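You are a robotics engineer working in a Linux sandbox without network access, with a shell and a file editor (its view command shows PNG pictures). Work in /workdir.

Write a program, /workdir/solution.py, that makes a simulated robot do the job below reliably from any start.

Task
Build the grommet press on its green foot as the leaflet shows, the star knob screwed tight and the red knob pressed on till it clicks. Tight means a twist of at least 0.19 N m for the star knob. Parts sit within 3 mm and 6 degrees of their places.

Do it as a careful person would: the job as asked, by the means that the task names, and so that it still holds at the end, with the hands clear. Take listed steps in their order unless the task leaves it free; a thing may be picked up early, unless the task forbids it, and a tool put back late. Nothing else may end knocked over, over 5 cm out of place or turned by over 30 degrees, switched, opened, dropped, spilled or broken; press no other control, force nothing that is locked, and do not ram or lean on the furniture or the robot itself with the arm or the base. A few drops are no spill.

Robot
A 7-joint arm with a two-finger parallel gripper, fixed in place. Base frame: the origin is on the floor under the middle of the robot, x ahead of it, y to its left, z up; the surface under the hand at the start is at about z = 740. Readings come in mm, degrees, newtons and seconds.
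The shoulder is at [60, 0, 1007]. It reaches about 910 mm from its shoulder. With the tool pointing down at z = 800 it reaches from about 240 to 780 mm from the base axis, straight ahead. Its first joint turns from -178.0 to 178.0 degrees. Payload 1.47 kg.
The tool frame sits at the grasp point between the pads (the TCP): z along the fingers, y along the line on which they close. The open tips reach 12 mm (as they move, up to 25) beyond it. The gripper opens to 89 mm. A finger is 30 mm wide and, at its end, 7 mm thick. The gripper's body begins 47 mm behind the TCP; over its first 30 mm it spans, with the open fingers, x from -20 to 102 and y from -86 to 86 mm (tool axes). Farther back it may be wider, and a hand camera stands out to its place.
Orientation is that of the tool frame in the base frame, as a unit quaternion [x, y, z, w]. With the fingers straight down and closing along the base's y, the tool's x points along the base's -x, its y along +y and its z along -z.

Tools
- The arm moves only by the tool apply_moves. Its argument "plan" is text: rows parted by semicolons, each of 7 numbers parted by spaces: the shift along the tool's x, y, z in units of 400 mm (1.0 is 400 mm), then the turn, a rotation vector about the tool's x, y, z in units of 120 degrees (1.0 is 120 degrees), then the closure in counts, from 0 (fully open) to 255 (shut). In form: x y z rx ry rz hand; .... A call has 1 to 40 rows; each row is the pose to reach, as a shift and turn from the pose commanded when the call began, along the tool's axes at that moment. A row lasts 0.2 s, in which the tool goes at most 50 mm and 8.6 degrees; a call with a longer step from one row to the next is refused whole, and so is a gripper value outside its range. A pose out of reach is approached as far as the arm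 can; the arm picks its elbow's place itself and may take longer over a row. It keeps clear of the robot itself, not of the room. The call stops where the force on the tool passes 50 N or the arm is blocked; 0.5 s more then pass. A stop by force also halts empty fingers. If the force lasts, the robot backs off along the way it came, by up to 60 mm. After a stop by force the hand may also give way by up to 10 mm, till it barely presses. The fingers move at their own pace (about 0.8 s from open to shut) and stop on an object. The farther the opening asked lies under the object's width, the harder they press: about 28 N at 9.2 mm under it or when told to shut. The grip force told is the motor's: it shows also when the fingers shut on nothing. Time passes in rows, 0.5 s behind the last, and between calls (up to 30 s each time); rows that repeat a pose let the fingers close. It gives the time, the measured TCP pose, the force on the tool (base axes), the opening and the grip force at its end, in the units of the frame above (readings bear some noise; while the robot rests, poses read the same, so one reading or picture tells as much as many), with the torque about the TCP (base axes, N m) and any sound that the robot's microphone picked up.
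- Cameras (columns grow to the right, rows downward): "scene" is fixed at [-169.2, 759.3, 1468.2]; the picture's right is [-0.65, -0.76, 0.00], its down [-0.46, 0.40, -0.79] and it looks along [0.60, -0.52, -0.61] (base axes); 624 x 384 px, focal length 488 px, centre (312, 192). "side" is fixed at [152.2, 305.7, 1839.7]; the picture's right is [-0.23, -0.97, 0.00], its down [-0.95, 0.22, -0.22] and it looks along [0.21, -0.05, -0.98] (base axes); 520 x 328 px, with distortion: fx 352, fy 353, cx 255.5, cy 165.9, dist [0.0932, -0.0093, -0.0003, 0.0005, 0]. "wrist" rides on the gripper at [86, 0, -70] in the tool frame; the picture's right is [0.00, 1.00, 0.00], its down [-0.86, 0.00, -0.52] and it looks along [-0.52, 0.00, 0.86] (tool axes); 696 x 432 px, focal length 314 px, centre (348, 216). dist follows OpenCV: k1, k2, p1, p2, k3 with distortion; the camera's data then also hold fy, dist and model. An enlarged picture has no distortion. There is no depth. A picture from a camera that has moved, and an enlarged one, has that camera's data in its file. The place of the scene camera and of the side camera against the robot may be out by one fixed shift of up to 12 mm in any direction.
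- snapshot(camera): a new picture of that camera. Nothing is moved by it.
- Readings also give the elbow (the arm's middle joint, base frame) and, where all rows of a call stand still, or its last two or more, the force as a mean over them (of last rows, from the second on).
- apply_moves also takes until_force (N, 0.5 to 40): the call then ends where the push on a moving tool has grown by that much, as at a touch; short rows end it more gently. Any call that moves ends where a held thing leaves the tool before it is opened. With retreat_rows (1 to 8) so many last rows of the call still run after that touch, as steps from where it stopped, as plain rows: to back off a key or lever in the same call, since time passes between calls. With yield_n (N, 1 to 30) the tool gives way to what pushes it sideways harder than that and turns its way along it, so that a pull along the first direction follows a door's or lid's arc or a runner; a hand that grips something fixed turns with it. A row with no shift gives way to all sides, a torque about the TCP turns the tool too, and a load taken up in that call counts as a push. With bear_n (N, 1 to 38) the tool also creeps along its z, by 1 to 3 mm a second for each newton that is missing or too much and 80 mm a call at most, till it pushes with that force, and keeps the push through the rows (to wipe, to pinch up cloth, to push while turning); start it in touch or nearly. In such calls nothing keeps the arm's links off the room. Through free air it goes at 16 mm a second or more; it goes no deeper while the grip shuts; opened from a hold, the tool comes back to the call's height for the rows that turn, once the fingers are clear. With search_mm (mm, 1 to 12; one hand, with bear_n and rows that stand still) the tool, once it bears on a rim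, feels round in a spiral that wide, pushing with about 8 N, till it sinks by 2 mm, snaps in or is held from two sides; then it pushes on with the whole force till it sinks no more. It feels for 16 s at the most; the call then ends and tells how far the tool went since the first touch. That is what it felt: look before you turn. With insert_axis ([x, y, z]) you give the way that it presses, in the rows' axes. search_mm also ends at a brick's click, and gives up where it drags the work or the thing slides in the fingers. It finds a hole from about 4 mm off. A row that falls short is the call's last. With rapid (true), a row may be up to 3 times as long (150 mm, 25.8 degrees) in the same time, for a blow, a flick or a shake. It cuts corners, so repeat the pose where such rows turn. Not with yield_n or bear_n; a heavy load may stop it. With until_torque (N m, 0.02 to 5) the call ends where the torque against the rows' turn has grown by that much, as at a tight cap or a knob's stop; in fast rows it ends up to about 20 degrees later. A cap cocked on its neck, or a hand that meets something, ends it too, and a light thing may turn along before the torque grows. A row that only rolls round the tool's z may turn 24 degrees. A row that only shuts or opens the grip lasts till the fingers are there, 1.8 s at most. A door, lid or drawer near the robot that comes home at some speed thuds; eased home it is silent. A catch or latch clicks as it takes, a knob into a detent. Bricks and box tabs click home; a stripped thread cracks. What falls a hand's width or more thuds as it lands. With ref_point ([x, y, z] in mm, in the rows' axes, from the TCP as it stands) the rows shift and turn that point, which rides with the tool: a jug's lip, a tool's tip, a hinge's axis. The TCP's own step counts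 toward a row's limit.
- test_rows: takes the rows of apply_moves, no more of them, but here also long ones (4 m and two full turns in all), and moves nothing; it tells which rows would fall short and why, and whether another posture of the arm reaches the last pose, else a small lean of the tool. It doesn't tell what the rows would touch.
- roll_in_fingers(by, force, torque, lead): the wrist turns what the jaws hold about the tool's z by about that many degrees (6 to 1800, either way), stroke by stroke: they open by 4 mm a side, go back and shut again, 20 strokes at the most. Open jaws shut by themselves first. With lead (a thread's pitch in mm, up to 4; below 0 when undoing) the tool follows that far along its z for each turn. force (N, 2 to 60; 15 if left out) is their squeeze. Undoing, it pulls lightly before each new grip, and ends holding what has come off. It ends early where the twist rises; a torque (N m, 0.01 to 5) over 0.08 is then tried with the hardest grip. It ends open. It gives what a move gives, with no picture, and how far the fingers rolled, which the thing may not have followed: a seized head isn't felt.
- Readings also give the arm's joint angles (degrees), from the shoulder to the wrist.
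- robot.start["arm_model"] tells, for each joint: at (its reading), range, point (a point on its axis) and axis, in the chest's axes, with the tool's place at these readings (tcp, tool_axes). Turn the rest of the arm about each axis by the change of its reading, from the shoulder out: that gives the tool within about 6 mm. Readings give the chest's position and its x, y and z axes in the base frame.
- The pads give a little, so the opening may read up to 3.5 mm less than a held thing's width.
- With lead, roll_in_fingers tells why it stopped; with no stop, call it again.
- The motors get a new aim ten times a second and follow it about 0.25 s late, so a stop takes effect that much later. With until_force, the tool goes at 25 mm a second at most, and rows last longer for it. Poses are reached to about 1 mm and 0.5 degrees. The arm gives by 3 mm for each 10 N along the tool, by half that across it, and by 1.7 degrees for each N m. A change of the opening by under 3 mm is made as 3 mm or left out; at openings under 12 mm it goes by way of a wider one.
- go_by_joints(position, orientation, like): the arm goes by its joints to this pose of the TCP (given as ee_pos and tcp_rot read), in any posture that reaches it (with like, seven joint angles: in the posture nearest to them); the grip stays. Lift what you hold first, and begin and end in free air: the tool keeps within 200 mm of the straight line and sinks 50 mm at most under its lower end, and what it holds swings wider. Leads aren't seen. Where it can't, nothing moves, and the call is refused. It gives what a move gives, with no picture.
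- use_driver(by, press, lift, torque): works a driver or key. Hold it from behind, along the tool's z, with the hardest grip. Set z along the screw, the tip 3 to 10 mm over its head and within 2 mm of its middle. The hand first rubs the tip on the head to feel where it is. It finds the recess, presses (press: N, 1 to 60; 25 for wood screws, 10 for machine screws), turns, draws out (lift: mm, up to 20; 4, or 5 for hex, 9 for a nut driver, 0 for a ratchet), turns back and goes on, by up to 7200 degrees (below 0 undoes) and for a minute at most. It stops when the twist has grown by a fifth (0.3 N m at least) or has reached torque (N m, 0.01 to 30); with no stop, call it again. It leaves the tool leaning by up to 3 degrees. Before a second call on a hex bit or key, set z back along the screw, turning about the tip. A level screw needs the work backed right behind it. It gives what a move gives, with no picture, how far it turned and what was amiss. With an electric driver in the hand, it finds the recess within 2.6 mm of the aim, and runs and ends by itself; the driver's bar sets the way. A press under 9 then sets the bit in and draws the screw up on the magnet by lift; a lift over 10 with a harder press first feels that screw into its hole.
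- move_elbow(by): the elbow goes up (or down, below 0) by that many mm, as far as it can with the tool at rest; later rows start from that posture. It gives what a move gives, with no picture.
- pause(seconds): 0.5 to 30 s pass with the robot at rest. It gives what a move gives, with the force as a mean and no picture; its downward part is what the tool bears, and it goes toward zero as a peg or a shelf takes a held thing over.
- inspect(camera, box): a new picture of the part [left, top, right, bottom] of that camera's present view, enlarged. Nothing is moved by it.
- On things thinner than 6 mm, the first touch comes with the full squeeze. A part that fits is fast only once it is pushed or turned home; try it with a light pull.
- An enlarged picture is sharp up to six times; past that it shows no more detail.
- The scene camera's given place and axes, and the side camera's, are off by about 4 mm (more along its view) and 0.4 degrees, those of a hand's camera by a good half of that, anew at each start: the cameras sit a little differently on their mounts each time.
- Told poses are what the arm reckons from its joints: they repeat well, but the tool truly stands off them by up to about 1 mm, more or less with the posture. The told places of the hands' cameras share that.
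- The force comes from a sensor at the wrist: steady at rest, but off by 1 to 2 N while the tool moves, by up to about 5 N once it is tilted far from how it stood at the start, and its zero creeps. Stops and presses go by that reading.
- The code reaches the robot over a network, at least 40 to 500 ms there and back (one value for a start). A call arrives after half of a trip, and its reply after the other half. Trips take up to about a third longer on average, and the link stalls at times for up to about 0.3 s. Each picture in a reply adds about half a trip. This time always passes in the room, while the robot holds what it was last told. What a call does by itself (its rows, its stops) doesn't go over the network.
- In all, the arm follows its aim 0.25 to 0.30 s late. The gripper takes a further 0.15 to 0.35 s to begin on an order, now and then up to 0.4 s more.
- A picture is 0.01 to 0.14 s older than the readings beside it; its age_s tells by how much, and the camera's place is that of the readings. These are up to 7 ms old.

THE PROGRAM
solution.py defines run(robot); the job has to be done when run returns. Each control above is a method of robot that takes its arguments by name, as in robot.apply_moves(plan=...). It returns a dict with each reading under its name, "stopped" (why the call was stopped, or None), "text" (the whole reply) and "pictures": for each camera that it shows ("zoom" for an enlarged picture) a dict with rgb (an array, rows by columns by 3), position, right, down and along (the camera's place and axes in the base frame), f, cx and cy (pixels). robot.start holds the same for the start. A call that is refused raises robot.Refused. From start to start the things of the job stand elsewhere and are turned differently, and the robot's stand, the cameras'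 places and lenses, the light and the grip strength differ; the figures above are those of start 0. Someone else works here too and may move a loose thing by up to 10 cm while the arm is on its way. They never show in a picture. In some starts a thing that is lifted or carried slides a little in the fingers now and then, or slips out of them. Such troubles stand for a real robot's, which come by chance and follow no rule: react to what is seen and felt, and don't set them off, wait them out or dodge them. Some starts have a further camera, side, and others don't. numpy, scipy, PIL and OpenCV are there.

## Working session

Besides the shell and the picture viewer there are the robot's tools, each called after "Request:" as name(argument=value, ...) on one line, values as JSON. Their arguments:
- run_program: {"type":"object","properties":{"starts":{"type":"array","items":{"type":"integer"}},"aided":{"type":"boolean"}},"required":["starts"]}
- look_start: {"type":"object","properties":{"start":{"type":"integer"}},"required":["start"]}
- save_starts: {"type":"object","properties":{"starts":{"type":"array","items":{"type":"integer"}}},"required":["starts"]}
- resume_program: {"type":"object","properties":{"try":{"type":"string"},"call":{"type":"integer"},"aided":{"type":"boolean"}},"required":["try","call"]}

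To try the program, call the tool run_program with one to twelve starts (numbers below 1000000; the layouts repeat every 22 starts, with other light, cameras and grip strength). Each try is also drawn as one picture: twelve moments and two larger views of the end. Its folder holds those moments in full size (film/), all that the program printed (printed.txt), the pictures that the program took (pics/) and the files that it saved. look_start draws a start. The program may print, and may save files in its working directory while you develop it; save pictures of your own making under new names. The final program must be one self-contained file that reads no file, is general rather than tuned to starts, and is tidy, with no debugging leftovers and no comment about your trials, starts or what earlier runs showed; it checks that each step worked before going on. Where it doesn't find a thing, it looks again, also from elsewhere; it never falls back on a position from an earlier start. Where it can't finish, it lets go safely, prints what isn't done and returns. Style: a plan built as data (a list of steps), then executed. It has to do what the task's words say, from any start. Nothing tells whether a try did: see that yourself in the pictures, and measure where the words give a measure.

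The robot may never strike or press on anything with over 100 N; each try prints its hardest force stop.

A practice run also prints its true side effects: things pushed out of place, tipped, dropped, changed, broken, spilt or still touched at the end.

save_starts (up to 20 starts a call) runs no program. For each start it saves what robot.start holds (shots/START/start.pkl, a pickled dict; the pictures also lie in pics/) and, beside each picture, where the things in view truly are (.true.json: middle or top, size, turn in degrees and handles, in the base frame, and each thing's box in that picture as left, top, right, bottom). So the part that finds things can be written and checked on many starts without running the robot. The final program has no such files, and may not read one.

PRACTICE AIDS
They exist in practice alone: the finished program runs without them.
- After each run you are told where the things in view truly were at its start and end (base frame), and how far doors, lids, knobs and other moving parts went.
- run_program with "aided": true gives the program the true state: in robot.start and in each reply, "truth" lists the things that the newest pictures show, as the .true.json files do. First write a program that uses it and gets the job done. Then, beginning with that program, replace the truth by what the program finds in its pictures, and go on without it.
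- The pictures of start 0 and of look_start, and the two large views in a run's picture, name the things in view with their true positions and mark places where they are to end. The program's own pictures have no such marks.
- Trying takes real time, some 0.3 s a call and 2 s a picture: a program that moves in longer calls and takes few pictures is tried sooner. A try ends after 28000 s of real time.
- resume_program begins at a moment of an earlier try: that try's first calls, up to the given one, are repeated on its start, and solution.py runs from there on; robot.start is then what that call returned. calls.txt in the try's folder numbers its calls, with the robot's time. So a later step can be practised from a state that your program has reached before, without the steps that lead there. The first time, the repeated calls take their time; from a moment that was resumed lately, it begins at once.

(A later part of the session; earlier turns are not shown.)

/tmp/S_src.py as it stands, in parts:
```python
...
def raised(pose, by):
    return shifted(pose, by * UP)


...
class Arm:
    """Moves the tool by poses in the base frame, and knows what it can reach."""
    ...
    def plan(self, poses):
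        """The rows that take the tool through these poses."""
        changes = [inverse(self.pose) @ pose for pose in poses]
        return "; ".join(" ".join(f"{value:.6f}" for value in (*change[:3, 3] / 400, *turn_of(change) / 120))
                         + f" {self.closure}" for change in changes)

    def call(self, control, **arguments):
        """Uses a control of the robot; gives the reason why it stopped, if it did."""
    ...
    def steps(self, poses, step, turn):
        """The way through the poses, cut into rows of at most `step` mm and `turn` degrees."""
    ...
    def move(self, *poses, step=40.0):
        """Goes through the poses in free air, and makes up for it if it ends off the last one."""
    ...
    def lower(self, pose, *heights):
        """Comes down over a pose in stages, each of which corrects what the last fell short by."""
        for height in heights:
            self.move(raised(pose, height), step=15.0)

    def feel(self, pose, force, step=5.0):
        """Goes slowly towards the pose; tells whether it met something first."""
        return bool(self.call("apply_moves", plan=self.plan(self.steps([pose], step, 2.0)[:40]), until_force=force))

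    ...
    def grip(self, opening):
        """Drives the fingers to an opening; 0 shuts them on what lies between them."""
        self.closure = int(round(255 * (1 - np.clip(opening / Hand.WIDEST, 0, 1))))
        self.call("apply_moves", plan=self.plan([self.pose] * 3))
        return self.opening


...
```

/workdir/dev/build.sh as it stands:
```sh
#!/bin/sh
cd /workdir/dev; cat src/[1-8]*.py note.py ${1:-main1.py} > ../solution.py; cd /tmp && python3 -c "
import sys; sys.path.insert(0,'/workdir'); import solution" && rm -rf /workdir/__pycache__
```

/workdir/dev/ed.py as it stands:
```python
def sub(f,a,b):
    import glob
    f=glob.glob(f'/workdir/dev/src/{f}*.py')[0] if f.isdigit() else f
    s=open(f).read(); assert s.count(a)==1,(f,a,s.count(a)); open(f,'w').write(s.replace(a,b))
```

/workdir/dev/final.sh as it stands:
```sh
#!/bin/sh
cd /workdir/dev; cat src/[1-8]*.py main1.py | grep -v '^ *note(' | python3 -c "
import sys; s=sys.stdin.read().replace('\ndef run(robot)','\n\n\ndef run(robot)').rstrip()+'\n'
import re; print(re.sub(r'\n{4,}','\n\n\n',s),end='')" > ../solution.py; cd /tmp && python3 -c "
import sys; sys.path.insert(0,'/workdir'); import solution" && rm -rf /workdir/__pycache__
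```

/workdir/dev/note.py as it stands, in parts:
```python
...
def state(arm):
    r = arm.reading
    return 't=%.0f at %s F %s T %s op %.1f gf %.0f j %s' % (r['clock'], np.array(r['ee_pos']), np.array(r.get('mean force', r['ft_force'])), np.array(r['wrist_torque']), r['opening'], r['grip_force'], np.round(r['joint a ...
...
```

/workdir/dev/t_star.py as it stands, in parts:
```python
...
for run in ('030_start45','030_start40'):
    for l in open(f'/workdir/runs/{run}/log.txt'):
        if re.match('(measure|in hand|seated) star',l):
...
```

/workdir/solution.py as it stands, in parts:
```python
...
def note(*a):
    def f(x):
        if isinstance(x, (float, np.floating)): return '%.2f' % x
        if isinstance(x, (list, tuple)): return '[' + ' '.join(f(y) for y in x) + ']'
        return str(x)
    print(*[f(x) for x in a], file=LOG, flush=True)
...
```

Request:
run_program(starts=[35,50,48,49,51,52,53,54,55,68,69,70])

```text
start 35: the program ran to its end; ended at 525 s after 194 calls; force stops 0; side effects: none; picture: runs/031_start35/film.png
truly, at the start (base frame, mm): brass die middle [461.0, 318.0, 776.0], turned -64.0 degrees; square riser middle [435.0, 131.0, 772.0], turned -165.0 degrees; press head middle [577.0, -108.0, 759.0], turned -150.0 degrees; return spring middle [544.0, 362.0, 755.0], turned 26.0 degrees; steel ram middle [435.0, 372.0, 796.0], turned -64.0 degrees; star knob middle [364.0, -15.0, 752.0], turned -117.0 degrees; palm knob middle [350.0, 258.0, 756.0], turned 117.0 degrees; die holder middle [448.0, 345.0, 758.0], turned -64.0 degrees; leaflet middle [708.0, 212.0, 873.0], turned -90.0 degrees
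truly, at the end (base frame, mm): brass die middle [520.0, 170.0, 772.0], turned -90.0 degrees; square riser middle [520.0, 90.0, 788.0], turned 179.0 degrees; press head middle [521.0, 130.0, 839.0], turned -91.0 degrees; return spring middle [522.0, 170.0, 868.0], turned -6.0 degrees; steel ram middle [521.0, 170.0, 852.0], turned -90.0 degrees; star knob middle [520.0, 90.0, 866.0], turned -90.0 degrees; palm knob middle [521.0, 171.0, 906.0], turned 89.0 degrees; leaflet middle [708.0, 212.0, 873.0], turned -90.0 degrees; light switch rocker middle [835.0, 200.0, 1193.0], turned to 7.0 degrees (shut -7.0, open 7.0); die holder middle [448.0, 345.0, 758.0], turned -64.0 degrees
truly, parts that move: light switch rocker turns from -7 (shut) to 7 (open) degrees: 7 at the start, 7 to 7 on the way, 7 at the end
The die is fitted.
The riser is fitted.
The head is fitted.
The star knob is fitted.
The spring is fitted.
The ram is fitted.
The red knob is fitted.
The press is built.

start 50: the program ran to its end; ended at 532 s after 195 calls; force stops 0; side effects: none; picture: runs/031_start50/film.png
truly, at the start (base frame, mm): brass die middle [458.0, 414.0, 776.0], turned -77.0 degrees; square riser middle [588.0, 257.0, 772.0], turned 98.0 degrees; press head middle [673.0, -67.0, 759.0], turned -156.0 degrees; return spring middle [500.0, 571.0, 755.0], turned 32.0 degrees; steel ram middle [445.0, 473.0, 796.0], turned -77.0 degrees; star knob middle [544.0, 55.0, 752.0], turned 64.0 degrees; palm knob middle [343.0, 437.0, 756.0], turned -149.0 degrees; die holder middle [452.0, 443.0, 758.0], turned -77.0 degrees
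truly, at the end (base frame, mm): brass die middle [520.0, 270.0, 772.0], turned -60.0 degrees; square riser middle [520.0, 190.0, 788.0], turned 0.0 degrees; press head middle [521.0, 230.0, 839.0], turned -91.0 degrees; return spring middle [522.0, 271.0, 868.0], turned 15.0 degrees; steel ram middle [521.0, 271.0, 852.0], turned -105.0 degrees; star knob middle [520.0, 190.0, 866.0], turned 90.0 degrees; palm knob middle [521.0, 271.0, 906.0], turned -179.0 degrees; light switch rocker middle [834.0, 300.0, 1193.0], turned to 7.0 degrees (shut -7.0, open 7.0); leaflet middle [744.0, 280.0, 873.0], turned -90.0 degrees; die holder middle [452.0, 443.0, 758.0], turned -77.0 degrees
truly, parts that move: light switch rocker turns from -7 (shut) to 7 (open) degrees: 7 at the start, 7 to 7 on the way, 7 at the end
The die is fitted.
The riser is fitted.
The head is fitted.
The star knob is fitted.
The spring is fitted.
The ram is fitted.
The red knob is fitted.
The press is built.

start 48: the program ran to its end; ended at 600 s after 232 calls; force stops 0; side effects: none; picture: runs/031_start48/film.png
truly, at the start (base frame, mm): brass die middle [554.0, 379.0, 776.0], turned -103.0 degrees; square riser middle [556.0, 294.0, 772.0], turned 155.0 degrees; press head middle [502.0, 36.0, 759.0], turned 82.0 degrees; return spring middle [661.0, -8.0, 755.0], turned 97.0 degrees; steel ram middle [567.0, 438.0, 796.0], turned -103.0 degrees; star knob middle [499.0, 229.0, 752.0], turned 50.0 degrees; palm knob middle [459.0, 447.0, 756.0], turned 94.0 degrees
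truly, at the end (base frame, mm): brass die middle [620.0, 220.0, 772.0], turned -90.0 degrees; square riser middle [620.0, 140.0, 788.0], turned 90.0 degrees; press head middle [621.0, 180.0, 839.0], turned -91.0 degrees; return spring middle [622.0, 221.0, 868.0], turned -165.0 degrees; steel ram middle [621.0, 221.0, 852.0], turned -121.0 degrees; star knob middle [620.0, 140.0, 866.0], turned 30.0 degrees; palm knob middle [621.0, 221.0, 906.0], turned 64.0 degrees; leaflet middle [821.0, 217.0, 873.0], turned -96.0 degrees; light switch rocker middle [934.0, 250.0, 1193.0], turned to 7.0 degrees (shut -7.0, open 7.0); die holder middle [561.0, 408.0, 758.0], turned -103.0 degrees
truly, parts that move: light switch rocker turns from -7 (shut) to 7 (open) degrees: 7 at the start, 7 to 7 on the way, 7 at the end
The die is fitted.
The riser is fitted.
The head is fitted.
The star knob is fitted.
Trouble: the spring isn't where it was seen.
The spring is fitted.
The ram is fitted.
The red knob is fitted.
The press is built.

start 49: the program ran to its end; ended at 666 s after 226 calls; force stops 0; side effects: none; picture: runs/031_start49/film.png
truly, at the start (base frame, mm): brass die middle [354.0, 251.0, 776.0], turned -125.0 degrees; square riser middle [292.0, -164.0, 772.0], turned -31.0 degrees; press head middle [382.0, -36.0, 759.0], turned 139.0 degrees; return spring middle [288.0, 54.0, 755.0], turned -122.0 degrees; steel ram middle [389.0, 300.0, 796.0], turned -125.0 degrees; star knob middle [482.0, -244.0, 752.0], turned -112.0 degrees; palm knob middle [319.0, 421.0, 756.0], turned -81.0 degrees; die holder middle [371.0, 275.0, 758.0], turned -125.0 degrees; leaflet middle [639.0, 92.0, 873.0], turned -83.0 degrees
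truly, at the end (base frame, mm): brass die middle [470.0, 120.0, 772.0], turned -91.0 degrees; square riser middle [470.0, 40.0, 788.0], turned -1.0 degrees; press head middle [470.0, 80.0, 839.0], turned -91.0 degrees; return spring middle [471.0, 120.0, 868.0], turned -123.0 degrees; steel ram middle [471.0, 120.0, 852.0], turned -152.0 degrees; star knob middle [470.0, 40.0, 866.0], turned -30.0 degrees; palm knob middle [471.0, 121.0, 906.0], turned -122.0 degrees; leaflet middle [639.0, 92.0, 873.0], turned -83.0 degrees; die holder middle [371.0, 275.0, 758.0], turned -125.0 degrees
The die is fitted.
The riser is fitted.
The head is fitted.
The star knob is fitted.
The spring is fitted.
The ram is fitted.
Trouble: the red knob isn't where it was seen.
The red knob is fitted.
The press is built.

start 51: the program ran to its end; ended at 555 s after 188 calls; force stops 0; side effects: none; picture: runs/031_start51/film.png
truly, at the start (base frame, mm): brass die middle [470.0, 235.0, 776.0], turned -114.0 degrees; square riser middle [543.0, -76.0, 772.0], turned 29.0 degrees; press head middle [369.0, -54.0, 759.0], turned -9.0 degrees; return spring middle [580.0, 229.0, 755.0], turned 66.0 degrees; steel ram middle [494.0, 290.0, 796.0], turned -114.0 degrees; star knob middle [460.0, -131.0, 752.0], turned 63.0 degrees; palm knob middle [387.0, 170.0, 756.0], turned -174.0 degrees; die holder middle [482.0, 263.0, 758.0], turned -114.0 degrees
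truly, at the end (base frame, mm): brass die middle [520.0, 120.0, 772.0], turned -90.0 degrees; square riser middle [520.0, 40.0, 788.0], turned 0.0 degrees; press head middle [521.0, 80.0, 839.0], turned -91.0 degrees; return spring middle [521.0, 120.0, 868.0], turned 35.0 degrees; steel ram middle [522.0, 120.0, 852.0], turned -136.0 degrees; star knob middle [520.0, 40.0, 866.0], turned 90.0 degrees; palm knob middle [522.0, 121.0, 906.0], turned 172.0 degrees; leaflet middle [744.0, 130.0, 873.0], turned -90.0 degrees; die holder middle [482.0, 263.0, 758.0], turned -114.0 degrees
The die is fitted.
The riser is fitted.
The head is fitted.
The star knob is fitted.
The spring is fitted.
The ram is fitted.
The red knob is fitted.
The press is built.

start 52: the program ran to its end; ended at 702 s after 260 calls; force stops 0; side effects: none; picture: runs/031_start52/film.png
truly, at the start (base frame, mm): brass die middle [549.0, 282.0, 776.0], turned -113.0 degrees; square riser middle [516.0, -284.0, 772.0], turned 18.0 degrees; press head middle [518.0, -100.0, 759.0], turned -1.0 degrees; return spring middle [461.0, 206.0, 755.0], turned -161.0 degrees; steel ram middle [572.0, 338.0, 796.0], turned -113.0 degrees; star knob middle [462.0, -197.0, 752.0], turned -27.0 degrees; palm knob middle [389.0, 173.0, 756.0], turned -28.0 degrees
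truly, at the end (base frame, mm): brass die middle [520.0, 120.0, 772.0], turned -90.0 degrees; square riser middle [520.0, 40.0, 788.0], turned 90.0 degrees; press head middle [521.0, 80.0, 839.0], turned -91.0 degrees; return spring middle [521.0, 121.0, 868.0], turned 158.0 degrees; steel ram middle [521.0, 120.0, 852.0], turned -135.0 degrees; star knob middle [520.0, 40.0, 866.0], turned 30.0 degrees; palm knob middle [521.0, 121.0, 906.0], turned -43.0 degrees; leaflet middle [729.0, 130.0, 873.0], turned -89.0 degrees; die holder middle [560.0, 310.0, 758.0], turned -112.0 degrees
The die is fitted.
The riser is fitted.
Trouble: the head isn't where it was seen.
The head is fitted.
The star knob is fitted.
Trouble: the part slipped out of the fingers.
The spring is fitted.
The ram is fitted.
The red knob is fitted.
The press is built.

start 53: the program ran to its end; ended at 584 s after 226 calls; force stops 0; side effects: none; picture: runs/031_start53/film.png
truly, at the start (base frame, mm): brass die middle [636.0, 271.0, 776.0], turned -63.0 degrees; square riser middle [479.0, 8.0, 772.0], turned 119.0 degrees; press head middle [623.0, -148.0, 759.0], turned -142.0 degrees; return spring middle [493.0, 265.0, 755.0], turned -71.0 degrees; steel ram middle [609.0, 325.0, 796.0], turned -63.0 degrees; star knob middle [517.0, -128.0, 752.0], turned -125.0 degrees; palm knob middle [460.0, 103.0, 756.0], turned -125.0 degrees
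truly, at the end (base frame, mm): brass die middle [570.0, 170.0, 772.0], turned 30.0 degrees; square riser middle [570.0, 90.0, 788.0], turned 180.0 degrees; press head middle [571.0, 130.0, 839.0], turned -91.0 degrees; return spring middle [572.0, 171.0, 868.0], turned -100.0 degrees; steel ram middle [571.0, 170.0, 852.0], turned -75.0 degrees; star knob middle [570.0, 90.0, 866.0], turned -150.0 degrees; palm knob middle [571.0, 171.0, 906.0], turned -170.0 degrees; light switch rocker middle [884.0, 200.0, 1193.0], turned to 7.0 degrees (shut -7.0, open 7.0); leaflet middle [794.0, 180.0, 873.0], turned -90.0 degrees; die holder middle [622.0, 298.0, 758.0], turned -63.0 degrees
truly, parts that move: light switch rocker turns from -7 (shut) to 7 (open) degrees: 7 at the start, 7 to 7 on the way, 7 at the end
The die is fitted.
The riser is fitted.
The head is fitted.
Trouble: the part slipped out of the fingers.
The star knob is fitted.
The spring is fitted.
The ram is fitted.
The red knob is fitted.
The press is built.

start 54: the program ran to its end; ended at 516 s after 192 calls; force stops 0; side effects: none; picture: runs/031_start54/film.png
truly, at the start (base frame, mm): brass die middle [596.0, 317.0, 776.0], turned -62.0 degrees; square riser middle [526.0, 154.0, 772.0], turned 1.0 degrees; press head middle [665.0, -10.0, 759.0], turned -150.0 degrees; return spring middle [709.0, 149.0, 755.0], turned -35.0 degrees; steel ram middle [568.0, 370.0, 796.0], turned -62.0 degrees; star knob middle [478.0, -23.0, 752.0], turned -7.0 degrees; palm knob middle [710.0, 222.0, 756.0], turned 1.0 degrees; die holder middle [582.0, 344.0, 758.0], turned -62.0 degrees
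truly, at the end (base frame, mm): brass die middle [620.0, 170.0, 772.0], turned -90.0 degrees; square riser middle [620.0, 90.0, 788.0], turned 0.0 degrees; press head middle [621.0, 130.0, 839.0], turned -91.0 degrees; return spring middle [622.0, 170.0, 868.0], turned -157.0 degrees; steel ram middle [621.0, 170.0, 852.0], turned -91.0 degrees; star knob middle [620.0, 90.0, 866.0], turned 30.0 degrees; palm knob middle [621.0, 171.0, 906.0], turned -149.0 degrees; leaflet middle [844.0, 180.0, 873.0], turned -90.0 degrees; die holder middle [582.0, 344.0, 758.0], turned -62.0 degrees
The die is fitted.
The riser is fitted.
The head is fitted.
The star knob is fitted.
The spring is fitted.
The ram is fitted.
The red knob is fitted.
The press is built.

start 55: the program ran to its end; ended at 494 s after 189 calls; force stops 0; side effects: none; picture: runs/031_start55/film.png
truly, at the start (base frame, mm): brass die middle [673.0, 347.0, 776.0], turned -96.0 degrees; square riser middle [496.0, 128.0, 772.0], turned -41.0 degrees; press head middle [621.0, -52.0, 759.0], turned 168.0 degrees; return spring middle [458.0, 540.0, 755.0], turned 30.0 degrees; steel ram middle [679.0, 407.0, 796.0], turned -96.0 degrees; star knob middle [456.0, -87.0, 752.0], turned -52.0 degrees; palm knob middle [459.0, 242.0, 756.0], turned -102.0 degrees
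truly, at the end (base frame, mm): brass die middle [620.0, 220.0, 772.0], turned -90.0 degrees; square riser middle [620.0, 140.0, 788.0], turned -90.0 degrees; press head middle [620.0, 180.0, 839.0], turned -91.0 degrees; return spring middle [622.0, 220.0, 868.0], turned -16.0 degrees; steel ram middle [621.0, 220.0, 852.0], turned -120.0 degrees; star knob middle [620.0, 140.0, 866.0], turned -30.0 degrees; palm knob middle [621.0, 221.0, 906.0], turned -118.0 degrees; leaflet middle [827.0, 215.0, 873.0], turned -90.0 degrees; die holder middle [675.0, 377.0, 758.0], turned -96.0 degrees
The die is fitted.
The riser is fitted.
The head is fitted.
The star knob is fitted.
The spring is fitted.
The ram is fitted.
The red knob is fitted.
The press is built.

start 68: the program ran to its end; ended at 578 s after 194 calls; force stops 0; side effects: none; picture: runs/031_start68/film.png
truly, at the start (base frame, mm): brass die middle [612.0, -132.0, 776.0], turned -110.0 degrees; square riser middle [294.0, -248.0, 772.0], turned -59.0 degrees; press head middle [453.0, -375.0, 759.0], turned 39.0 degrees; return spring middle [546.0, -17.0, 755.0], turned 91.0 degrees; steel ram middle [633.0, -75.0, 796.0], turned -110.0 degrees; star knob middle [269.0, -425.0, 752.0], turned -74.0 degrees; palm knob middle [589.0, -230.0, 757.0], turned -171.0 degrees
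truly, at the end (base frame, mm): brass die middle [523.0, -212.0, 772.0], turned -136.0 degrees; square riser middle [467.0, -269.0, 788.0], turned -46.0 degrees; press head middle [495.0, -241.0, 839.0], turned -136.0 degrees; return spring middle [525.0, -213.0, 868.0], turned 60.0 degrees; steel ram middle [525.0, -213.0, 852.0], turned -137.0 degrees; star knob middle [467.0, -269.0, 866.0], turned -15.0 degrees; palm knob middle [525.0, -213.0, 906.0], turned 38.0 degrees; leaflet middle [658.0, -373.0, 873.0], turned -135.0 degrees; light switch rocker middle [767.0, -413.0, 1193.0], turned to 7.0 degrees (shut -7.0, open 7.0); die holder middle [623.0, -103.0, 758.0], turned -110.0 degrees
truly, parts that move: light switch rocker turns from -7 (shut) to 7 (open) degrees: 7 at the start, 7 to 7 on the way, 7 at the end
The die is fitted.
The riser is fitted.
The head is fitted.
The star knob is fitted.
The spring is fitted.
The ram is fitted.
The red knob is fitted.
The press is built.

start 69: the program ran to its end; ended at 610 s after 227 calls; force stops 0; side effects: none; picture: runs/031_start69/film.png
truly, at the start (base frame, mm): brass die middle [499.0, 253.0, 776.0], turned -126.0 degrees; square riser middle [457.0, -200.0, 772.0], turned -94.0 degrees; press head middle [540.0, -118.0, 759.0], turned -96.0 degrees; return spring middle [603.0, 195.0, 755.0], turned 18.0 degrees; steel ram middle [534.0, 301.0, 796.0], turned -126.0 degrees; star knob middle [618.0, -150.0, 752.0], turned -2.0 degrees; palm knob middle [452.0, 440.0, 756.0], turned 72.0 degrees; leaflet middle [744.0, 130.0, 873.0], turned -90.0 degrees; die holder middle [516.0, 277.0, 758.0], turned -126.0 degrees
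truly, at the end (base frame, mm): brass die middle [520.0, 120.0, 772.0], turned -90.0 degrees; square riser middle [520.0, 40.0, 788.0], turned -91.0 degrees; press head middle [521.0, 80.0, 839.0], turned -91.0 degrees; return spring middle [522.0, 121.0, 868.0], turned -119.0 degrees; steel ram middle [521.0, 120.0, 852.0], turned -150.0 degrees; star knob middle [520.0, 40.0, 866.0], turned 30.0 degrees; palm knob middle [521.0, 121.0, 906.0], turned 42.0 degrees; leaflet middle [744.0, 130.0, 873.0], turned -90.0 degrees; light switch rocker middle [834.0, 150.0, 1193.0], turned to 7.0 degrees (shut -7.0, open 7.0); die holder middle [516.0, 276.0, 758.0], turned -126.0 degrees
truly, parts that move: light switch rocker turns from -7 (shut) to 7 (open) degrees: 7 at the start, 7 to 7 on the way, 7 at the end
The die is fitted.
The riser is fitted.
Trouble: the head isn't where it was seen.
The head is fitted.
The star knob is fitted.
The spring is fitted.
The ram is fitted.
The red knob is fitted.
The press is built.

start 70: the program ran to its end; ended at 600 s after 220 calls; force stops 0; side effects: none; picture: runs/031_start70/film.png
truly, at the start (base frame, mm): brass die middle [554.0, 379.0, 776.0], turned -103.0 degrees; square riser middle [556.0, 294.0, 772.0], turned 155.0 degrees; press head middle [502.0, 36.0, 759.0], turned 82.0 degrees; return spring middle [661.0, -8.0, 755.0], turned 97.0 degrees; steel ram middle [567.0, 438.0, 796.0], turned -103.0 degrees; star knob middle [499.0, 229.0, 752.0], turned 50.0 degrees; palm knob middle [459.0, 447.0, 756.0], turned 94.0 degrees
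truly, at the end (base frame, mm): brass die middle [620.0, 220.0, 772.0], turned -91.0 degrees; square riser middle [620.0, 140.0, 788.0], turned 89.0 degrees; press head middle [621.0, 180.0, 839.0], turned -91.0 degrees; return spring middle [622.0, 221.0, 868.0], turned 125.0 degrees; steel ram middle [622.0, 221.0, 852.0], turned -136.0 degrees; star knob middle [620.0, 140.0, 866.0], turned 30.0 degrees; palm knob middle [622.0, 221.0, 906.0], turned 64.0 degrees; leaflet middle [821.0, 217.0, 873.0], turned -96.0 degrees; light switch rocker middle [934.0, 250.0, 1193.0], turned to 7.0 degrees (shut -7.0, open 7.0); die holder middle [561.0, 408.0, 758.0], turned -103.0 degrees
truly, parts that move: light switch rocker turns from -7 (shut) to 7 (open) degrees: 7 at the start, 7 to 7 on the way, 7 at the end
The die is fitted.
The riser is fitted.
Trouble: the head isn't where it was seen.
The head is fitted.
The star knob is fitted.
The spring is fitted.
The ram is fitted.
The red knob is fitted.
The press is built.
```

```bash
cd /workdir/dev; cp -r src ../tmp/src_run031; grep -H "^click" ../runs/031*/log.txt | sed 's/..\/runs\///; s/\/log.txt//; s/ t=.* j \[[^]]*\]//; s/  */ /g' | cut -c1-100; grep -h "^twist " ../runs/031*/log.txt | grep -v from | cut -c1-50; ./final.sh; cd ..; cp solution.py tmp/final_v2.py; wc solution.py; awk 'length>120' solution.py; python3 -m pyflakes solution.py 2>&1 | head; grep -n "note(\|open(\|pickle\|truth\|keep(\|dump(\|state(" solution.py; grep -n "#" solution.py; tail -135 solution.py
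```

```text
031_start35:click 28 [2.37 1.28 2.04] None stopped in row 24: the force on the tool
031_start35:click 34 [3.27 2.18 1.94] None stopped in row 29: the force on the tool
031_start35:click 40 [3.17 0.78 0.74] snap stopped in row 26: the force on the tool
031_start48:click 28 [ 2.77 1.68 -0.1 ] None stopped in row 30: the force on the tool
031_start48:click 34 [3.57 1.78 0.1 ] None stopped in row 35: the force on the tool
031_start48:click 40 [ 3.07 1.88 -0.9 ] snap stopped in row 32: the force on the tool
031_start49:click 28 [2.53 1.21 0.28] snap stopped in row 25: the force on the tool
031_start50:click 28 [3.16 1.72 1.08] None stopped in row 27: the force on the tool
031_start50:click 34 [3.76 1.32 1.08] None stopped in row 31: the force on the tool
031_start50:click 40 [ 3.26 1.72 -0.02] snap stopped in row 28: the force on the tool
031_start51:click 28 [ 2.58 0.88 -0.21] snap stopped in row 27: the force on the tool
031_start52:click 28 [ 3.58 0.2 -0.72] snap stopped in row 26: the force on the tool
031_start53:click 28 [ 3.31 2.66 -0.6 ] snap stopped in row 28: the force on the tool
031_start54:click 28 [ 1.05 0.68 -0.19] snap stopped in row 29: the force on the tool
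031_start55:click 28 [3.76 1.27 0.18] snap stopped in row 29: the force on the tool
031_start68:click 28 [ 1.41 0.01 -0.52] snap stopped in row 26: the force on the tool
031_start69:click 28 [3.77 2.08 1.8 ] None stopped in row 25: the force on the tool
031_start69:click 34 [4.07 0.98 0.8 ] snap stopped in row 28: the force on the tool
031_start70:click 28 [3.3 2.15 0.4 ] snap stopped in row 30: the force on the tool
twist 30.02 stopped in row 12: the torque grew by 
twist -90.97 stopped in row 4: the torque grew by 
twist -89.84 stopped in row 10: the torque grew by
twist 30.16 stopped in row 13: the torque grew by 
twist -89.92 stopped in row 7: the torque grew by 
twist -89.51 stopped in row 8: the torque grew by 
twist -90.32 stopped in row 10: the torque grew by
twist -90.00 stopped in row 11: the torque grew by
twist -90.32 stopped in row 10: the torque grew by
twist -135.33 stopped in row 5: the torque grew by
twist -89.84 stopped in row 12: the torque grew by
twist -90.16 stopped in row 5: the torque grew by 
 1725 10765 88678 solution.py
python3.13: No module named pyflakes
20:# ---------------------------------------------------------------- poses
83:# ---------------------------------------------------------------- shapes
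261:# ---------------------------------------------------------------- the things of the job
263:# The foot's origin lies under its column; its x points to the die's boss.
297:# Where the die and the ram stand in their holder.
300:# The ways in which a part can come to rest, as turns from upright; the later, the farther from it.
309:# Where the pads may meet a part, the line they close along, and how wide it is there; the first is for fitting.
360:# ---------------------------------------------------------------- pictures and edge fitting
603:# ---------------------------------------------------------------- finding things on the table
737:# ---------------------------------------------------------------- the arm
927:# ---------------------------------------------------------------- looking with the hand's camera
962:    # Camera places over the foot: along it, behind it, and the way to face (0 is towards its back).
965:    # The table top's middle and half sizes, in the frame of the site.
1170:# ---------------------------------------------------------------- planning grasps and ways
1172:# Where a part is to go: the poses to choose from, the height that the fingers must stay above,
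1173:# how far the tool may lean there, what a degree of that costs, and what each of the poses costs.
1175:# The part's pose, the tool's pose in the part's frame, the part's width, the opening to come with, and where it goes.
1393:# ---------------------------------------------------------------- handling parts
1545:# ---------------------------------------------------------------- building
1547:# `at`: the part's place on the thing that takes it; `depth`: how far it slides in; `left`: how much of that is left
1548:# to `finish`; `push`: the force to slide it with; `floor`: how far down the seated part the fingers may reach;
1549:# `lean`: how far the tool may lean meanwhile.
        for _ in range(5):
            before = arm.pose[2, 3]
            arm.feel(aim, step.push)
            if (self.held - seat)[2, 3] < step.left + self.SEATED:
                return
            if before - arm.pose[2, 3] < 2:
                arm.grope()
            aim = raised(arm.pose, aim[2, 3] - arm.pose[2, 3])
        raise Trouble(f"the {step.part.name} didn't go on")

    def screw(self, step):
        """Turns the star knob down its thread until it is tight."""
        if self.part is None:
            grasp = self.planner.grasp(STAR, self.poses[STAR], GRIPS[STAR][:1], self.seat(step))
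            if grasp is None:
                raise Trouble("there's no room to turn the star knob")
            self.take(STAR, grasp)
        tight = any(self.arm.spin(0.3, lead=1.5) and self.arm.meets_twist(0.45) for _ in range(6))
        self.release()
        if not tight:
            raise Trouble("the star knob didn't come tight")

    def click(self, _step):
        """Presses on the red knob with the shut fingertips until it snaps."""
        arm = self.arm
        if self.part is not None:
            self.release()
        top = apply(self.poses[PALM], (0, 0, PALM.height + Hand.tip(0)))
        pressing = tool_pose(top, yaw_and_lean(arm.pose)[0] if abs(arm.roll(arm.pose)) < 60 else arm.bearing(top))
        self.travel(raised(pressing, 25))
        arm.grip(0)
        for force, step in ((28, 1.0), (34, 1.0), (40, 1.2), (40, 1.6)):
            if "snap" not in arm.heard:
                arm.lower(pressing, 12, 6)
                arm.feel(raised(arm.pose, -38 * step), force, step)
        arm.move(raised(pressing, 25))
        arm.grip(60)
        if "snap" not in arm.heard:
            raise Trouble("the red knob didn't click")

    def check_seat(self, step):
        """Makes sure from a picture that the part sits where it should."""
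        part = step.part
        seat = part.twin_like(self.seat(step).poses[0], self.poses[part])
        view = self.bench.look_closely(part, seat, 12)
        pose = perched(part, seat, 10, [view])
        score = edge_score(part, pose, [view])
        if score < 0.35 or not self.is_on(step, pose, 0):
            raise Trouble(f"the {part.name} isn't on its seat")
        self.poses[part] = seat @ frame(turn=turn_of(inverse(seat) @ pose) * Z)

    def is_on(self, step, pose, short):
        """Whether a part at this pose is on its seat, or short of it by no more than so much."""
        gap = inverse(step.part.twin_like(self.seat(step).poses[0], pose)) @ pose
        askew = tilt_of(gap) if step.part is STAR else np.linalg.norm(turn_of(gap))
        return np.hypot(*gap[:2, 3]) < 2.5 and -4.5 < gap[2, 3] < short + 3.2 and askew < 5

    def advance(self, step):
        """Fits a part, or else moves it to where it can be taken for fitting; tells whether it is fitted."""
        part = step.part
        if part not in self.poses:
            raise Trouble(f"the {part.name} wasn't found")
        if not self.is_placed(step):
            self.arm.heard = ""
            grasp = self.planner.grasp(part, self.poses[part], GRIPS[part][:1], self.seat(step))
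            if grasp is None:
                self.relay(part)
                return False
            self.pick(part, grasp)
            seat = self.bring(step)
            self.insert(step, seat)
            self.poses[part] = seat
            if not step.finish:
                self.release()
        elif not step.finish:
            return True
        if step.finish:
            step.finish(self, step)
        self.check_seat(step)
        return True

    def is_placed(self, step):
        return step.part in self.poses and self.is_on(step, self.poses[step.part], step.left)

    def recover(self, plan):
        """Frees the hand and finds the parts again; goes a step back if the last one was knocked off a shallow seat."""
        step, last = plan[self.done], plan[self.done - 1]
        self.let_go()
        chart = self.bench.take_stock([later.part for later in plan[self.done:]], self.socket(step))
        if self.done and last.depth < 10 and not self.is_placed(step):
            self.poses.pop(last.part)
            self.done -= 1
            self.bench.locate(last.part, chart, [self.socket(last)])

    def build(self, plan):
        """Works through the steps until all are done or one has had too many tries; a search counts as three."""
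        tries, lost = [0] * len(plan), False
        while self.done < len(plan) and tries[self.done] < self.TRIES:
            tries[self.done] += 1 if plan[self.done].part in self.poses else 3
            try:
                if FOOT not in self.poses:
                    self.bench.calibrate(self.bench.find_foot())
                    self.arm.untwist()
                if LEAFLET not in self.poses:
                    self.bench.survey()
                elif lost:
                    self.recover(plan)
                lost, step = False, plan[self.done]
                self.stand_back()
                if self.advance(step):
                    print(f"The {step.part.name} is fitted.")
                    self.done += 1
            except (Trouble, ValueError, cv2.error) as trouble:
                print(f"Trouble: {trouble}.")
                lost = True


PLAN = (Step(DIE, FOOT, (THROAT, 0, 18), depth=14, left=0, push=16, floor=15.8, lean=12, finish=None),
        Step(RISER, FOOT, (0, 0, 16), depth=114, left=0, push=14, floor=48, lean=3, finish=None),
        Step(HEAD, FOOT, (0, 0, 80), depth=50, left=0, push=12, floor=6, lean=12, finish=None),
        Step(STAR, FOOT, (0, 0, 114), depth=16, left=9, push=10, floor=6, lean=3, finish=Builder.screw),
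        Step(SPRING, HEAD, (THROAT, 0, 34), depth=5, left=0, push=6, floor=8, lean=22, finish=None),
        Step(RAM, HEAD, (THROAT, 0, -18), depth=82, left=0, push=10, floor=60, lean=22, finish=None),
        Step(PALM, RAM, (0, 0, 87.5), depth=14.5, left=2, push=4, floor=4, lean=22, finish=Builder.click))


def run(robot):
    builder = Builder(robot)
    builder.build(PLAN)
    try:
        builder.let_go()
    except Trouble as trouble:
        print(f"While standing back: {trouble}.")
    left = [step.part.name for step in PLAN[builder.done:]]
    print(f"Not done: the {', the '.join(left)}." if left else "The press is built.")
```

```bash
cd /workdir/dev; grep "^click" ../runs/031_start35/log.txt | cut -c1-90; tail -26 ../runs/031_start35/calls.txt | tr '\n' ';'; cat > exp6.py <<'E'
def run(robot):
    arm = Arm.__new__(Arm); arm.robot, arm.reading, arm.closure, arm.heard = robot, robot.start, 255, ''
    top = arm.pose
    print(state(arm))
    for force, step in ((32, 1), (34, 1), (35, 1), (36, 1), (37, 1), (38, 1), (40, 1.2), (40, 1.6)):
        arm.lower(top, 6, 0)
        arm.feel(raised(arm.pose, -38 * step), force, step)
        print(force, step, arm.reading.get('heard'), arm.reading['stopped'][:110])
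    arm.move(raised(top, 40))
E
./build.sh exp6.py
```

```text
click 28 [2.37 1.28 2.04] t=499 at [522.3 171.6 949. ] F [-0.6 -0.2  2.3] T [-0.03  0.05  
click 34 [3.27 2.18 1.94] t=507 at [523.2 172.5 948.9] F [-0.6 -0.2  2.6] T [-0.06  0.06  
click 40 [3.17 0.78 0.74] t=515 at [523.1 171.1 947.7] F [-0.7  0.1  1.7] T [-0.06  0.03 -
169 471.2 s apply_moves;170 477.6 s apply_moves;171 477.8 s inspect;172 478.4 s inspect;173 479.6 s apply_moves;174 480.8 s apply_moves;175 482.6 s apply_moves;176 484.6 s apply_moves;177 487.3 s apply_moves;178 488.8 s apply_moves;179 490.9 s apply_moves;180 492.0 s apply_moves;181 493.2 s apply_moves;182 498.6 s apply_moves;183 499.7 s apply_moves;184 500.8 s apply_moves;185 507.3 s apply_moves;186 508.4 s apply_moves;187 509.6 s apply_moves;188 515.4 s apply_moves;189 516.5 s apply_moves;190 518.7 s apply_moves;191 518.8 s inspect;192 521.0 s apply_moves;193 523.4 s apply_moves;194 525.3 s apply_moves;
```

Request:
resume_program(try="031_start35", call=181, aided=true)

```text
start 35: the program ran to its end; ended at 562 s after 25 calls; force stops 0; side effects: none; picture: runs/032_start35/film.png
truly, at the start (base frame, mm): brass die middle [461.0, 318.0, 776.0], turned -64.0 degrees; square riser middle [435.0, 131.0, 772.0], turned -165.0 degrees; press head middle [577.0, -108.0, 759.0], turned -150.0 degrees; return spring middle [544.0, 362.0, 755.0], turned 26.0 degrees; steel ram middle [435.0, 372.0, 796.0], turned -64.0 degrees; star knob middle [364.0, -15.0, 752.0], turned -117.0 degrees; palm knob middle [350.0, 258.0, 756.0], turned 117.0 degrees; die holder middle [448.0, 345.0, 758.0], turned -64.0 degrees; leaflet middle [708.0, 212.0, 873.0], turned -90.0 degrees
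truly, at the end (base frame, mm): brass die middle [520.0, 170.0, 772.0], turned -90.0 degrees; square riser middle [520.0, 90.0, 788.0], turned 179.0 degrees; press head middle [521.0, 130.0, 839.0], turned -91.0 degrees; return spring middle [522.0, 171.0, 868.0], turned -7.0 degrees; steel ram middle [522.0, 170.0, 852.0], turned -90.0 degrees; star knob middle [520.0, 90.0, 866.0], turned -90.0 degrees; palm knob middle [522.0, 171.0, 906.0], turned 89.0 degrees; leaflet middle [708.0, 212.0, 873.0], turned -90.0 degrees; die holder middle [448.0, 345.0, 758.0], turned -64.0 degrees; light switch rocker middle [835.0, 200.0, 1193.0], turned to 7.0 degrees (shut -7.0, open 7.0)
truly, parts that move: light switch rocker turns from -7 (shut) to 7 (open) degrees: 7 at the start, 7 to 7 on the way, 7 at the end
t=493 at [519.8 170.4 952.5] F [ 0.1  0.1 -0.2] T [-0.01  0.    0.  ] op 0.0 gf 22 j [ 12   5   9 114  -1  62   5]
32 1 None stopped in row 27: the force on the tool changed by as much as was asked; the commanded pose now lies on the r
34 1 None stopped in row 28: the force on the tool changed by as much as was asked; the commanded pose now lies on the r
35 1 None stopped in row 28: the force on the tool changed by as much as was asked; the commanded pose now lies on the r
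36 1 None stopped in row 29: the force on the tool changed by as much as was asked; the commanded pose now lies on the r
37 1 None stopped in row 30: the force on the tool changed by as much as was asked; the commanded pose now lies on the r
38 1 snap stopped in row 31: the force on the tool changed by as much as was asked; the commanded pose now lies on the r
40 1.2 None stopped in row 27: the force on the tool changed by as much as was asked; the commanded pose now lies on the r
40 1.6 None stopped in row 21: the force on the tool changed by as much as was asked; the commanded pose now lies on the r
```

```bash
cd /workdir/dev; python3 - <<'E'
from ed import sub
sub('60','''        for force, step in ((28, 1.0), (34, 1.0), (40, 1.2), (40, 1.6)):
            if "snap" not in arm.heard:
                arm.lower(pressing, 12, 6)
                arm.feel(raised(arm.pose, -38 * step), force, step)
''','''        for force in (28, 34, 40, None):
            if "snap" not in arm.heard:
                arm.lower(pressing, 12, 6)
                arm.press(force)
''')
sub('40','''    def grope(self):''','''    def press(self, force=None):
        """Presses slowly down on what is just under the tool: with this force, or else up to the arm's own limit."""
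        limit = {"until_force": force} if force else {}
        self.call("apply_moves", plan=self.plan(self.steps([raised(self.pose, -54)], 1.4, 2.0)), **limit)

    def grope(self):''')
E
cat > exp6.py <<'E'
def run(robot):
    arm = Arm.__new__(Arm); arm.robot, arm.reading, arm.closure, arm.heard = robot, robot.start, 255, ''
    top = arm.pose
    for force in (28, 34, None):
        arm.lower(top, 6, 0)
        arm.press(force)
        print(force, arm.reading.get('heard'), arm.reading['stopped'], state(arm))
    arm.move(raised(top, 19))
    print(state(arm))
    arm.grip(60)
E
./build.sh exp6.py
```

```text
(no output)
```

Request:
resume_program(try="031_start35", call=181, aided=true)

```text
start 35: the program ran to its end; ended at 518 s after 11 calls; force stops 1, the hardest at 53 N; side effects: none; picture: runs/033_start35/film.png
truly, at the start (base frame, mm): brass die middle [461.0, 318.0, 776.0], turned -64.0 degrees; square riser middle [435.0, 131.0, 772.0], turned -165.0 degrees; press head middle [577.0, -108.0, 759.0], turned -150.0 degrees; return spring middle [544.0, 362.0, 755.0], turned 26.0 degrees; steel ram middle [435.0, 372.0, 796.0], turned -64.0 degrees; star knob middle [364.0, -15.0, 752.0], turned -117.0 degrees; palm knob middle [350.0, 258.0, 756.0], turned 117.0 degrees; die holder middle [448.0, 345.0, 758.0], turned -64.0 degrees; leaflet middle [708.0, 212.0, 873.0], turned -90.0 degrees
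truly, at the end (base frame, mm): brass die middle [520.0, 170.0, 772.0], turned -90.0 degrees; square riser middle [520.0, 90.0, 788.0], turned 179.0 degrees; press head middle [521.0, 130.0, 839.0], turned -91.0 degrees; return spring middle [522.0, 170.0, 868.0], turned -6.0 degrees; steel ram middle [521.0, 170.0, 852.0], turned -90.0 degrees; star knob middle [520.0, 90.0, 866.0], turned -90.0 degrees; palm knob middle [521.0, 171.0, 906.0], turned 89.0 degrees; leaflet middle [708.0, 212.0, 873.0], turned -90.0 degrees; die holder middle [448.0, 345.0, 758.0], turned -64.0 degrees; light switch rocker middle [835.0, 200.0, 1193.0], turned to 7.0 degrees (shut -7.0, open 7.0)
truly, parts that move: light switch rocker turns from -7 (shut) to 7 (open) degrees: 7 at the start, 7 to 7 on the way, 7 at the end
28 None stopped in row 17: the force on the tool changed by as much as was asked; the commanded pose now lies on the row's line, as far along as the tool got t=500 at [522.9 172.2 948.7] F [0.3 0.2 1.8] T [-0.03  0.02  0.  ] op 0.0 gf 23 j [ 12   5   9 114  -1  60   6]
34 None stopped in row 21: the force on the tool changed by as much as was asked; the commanded pose now lies on the row's line, as far along as the tool got t=507 at [523.4 172.3 948.8] F [-0.6 -0.3  2.8] T [-0.06  0.07 -0.01] op 0.0 gf 23 j [ 12   5   9 114  -2  60   6]
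None snap stopped in row 28: the force on the tool passed its limit at 53 N (the readings are from after the stop); the commanded pose is now the measured one t=515 at [524.2 171.2 947.8] F [-1.1 -0.1  3.2] T [-0.07  0.05  0.  ] op 0.0 gf 22 j [ 11   6   9 114  -1  60   6]
t=516 at [519.8 170.9 969.7] F [ 0.1  0.  -0.1] T [0.   0.02 0.  ] op 0.0 gf 23 j [ 11   4   9 112  -1  64   5]
```

```bash
cd /workdir/dev; ./final.sh; cd ..; cp solution.py tmp/final_v2.py; rm -rf tmp/src_v2; cp -r dev/src tmp/src_v2; awk 'length>120' solution.py; grep -c "note(\|pickle\|truth" solution.py; python3 - <<'E'
import ast,re
s=open('/workdir/solution.py').read(); t=ast.parse(s)
names=[n.name for n in ast.walk(t) if isinstance(n,(ast.FunctionDef,ast.ClassDef))]
print('unused defs',[n for n in names if len(re.findall(r'\b'+n+r'\b',s))<2 and not n.startswith('__')])
for f in ast.walk(t):
    if isinstance(f,ast.FunctionDef):
        st={n.id for n in ast.walk(f) if isinstance(n,ast.Name) and isinstance(n.ctx,ast.Store)}|{a.arg for a in f.args.args}
        ld={n.id for n in ast.walk(f) if isinstance(n,ast.Name) and isinstance(n.ctx,ast.Load)}
        u=[x for x in st-ld if not x.startswith('_') and x!='self']
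        if u: print(f.name,u)
E
```

```text
0
unused defs ['run']
```

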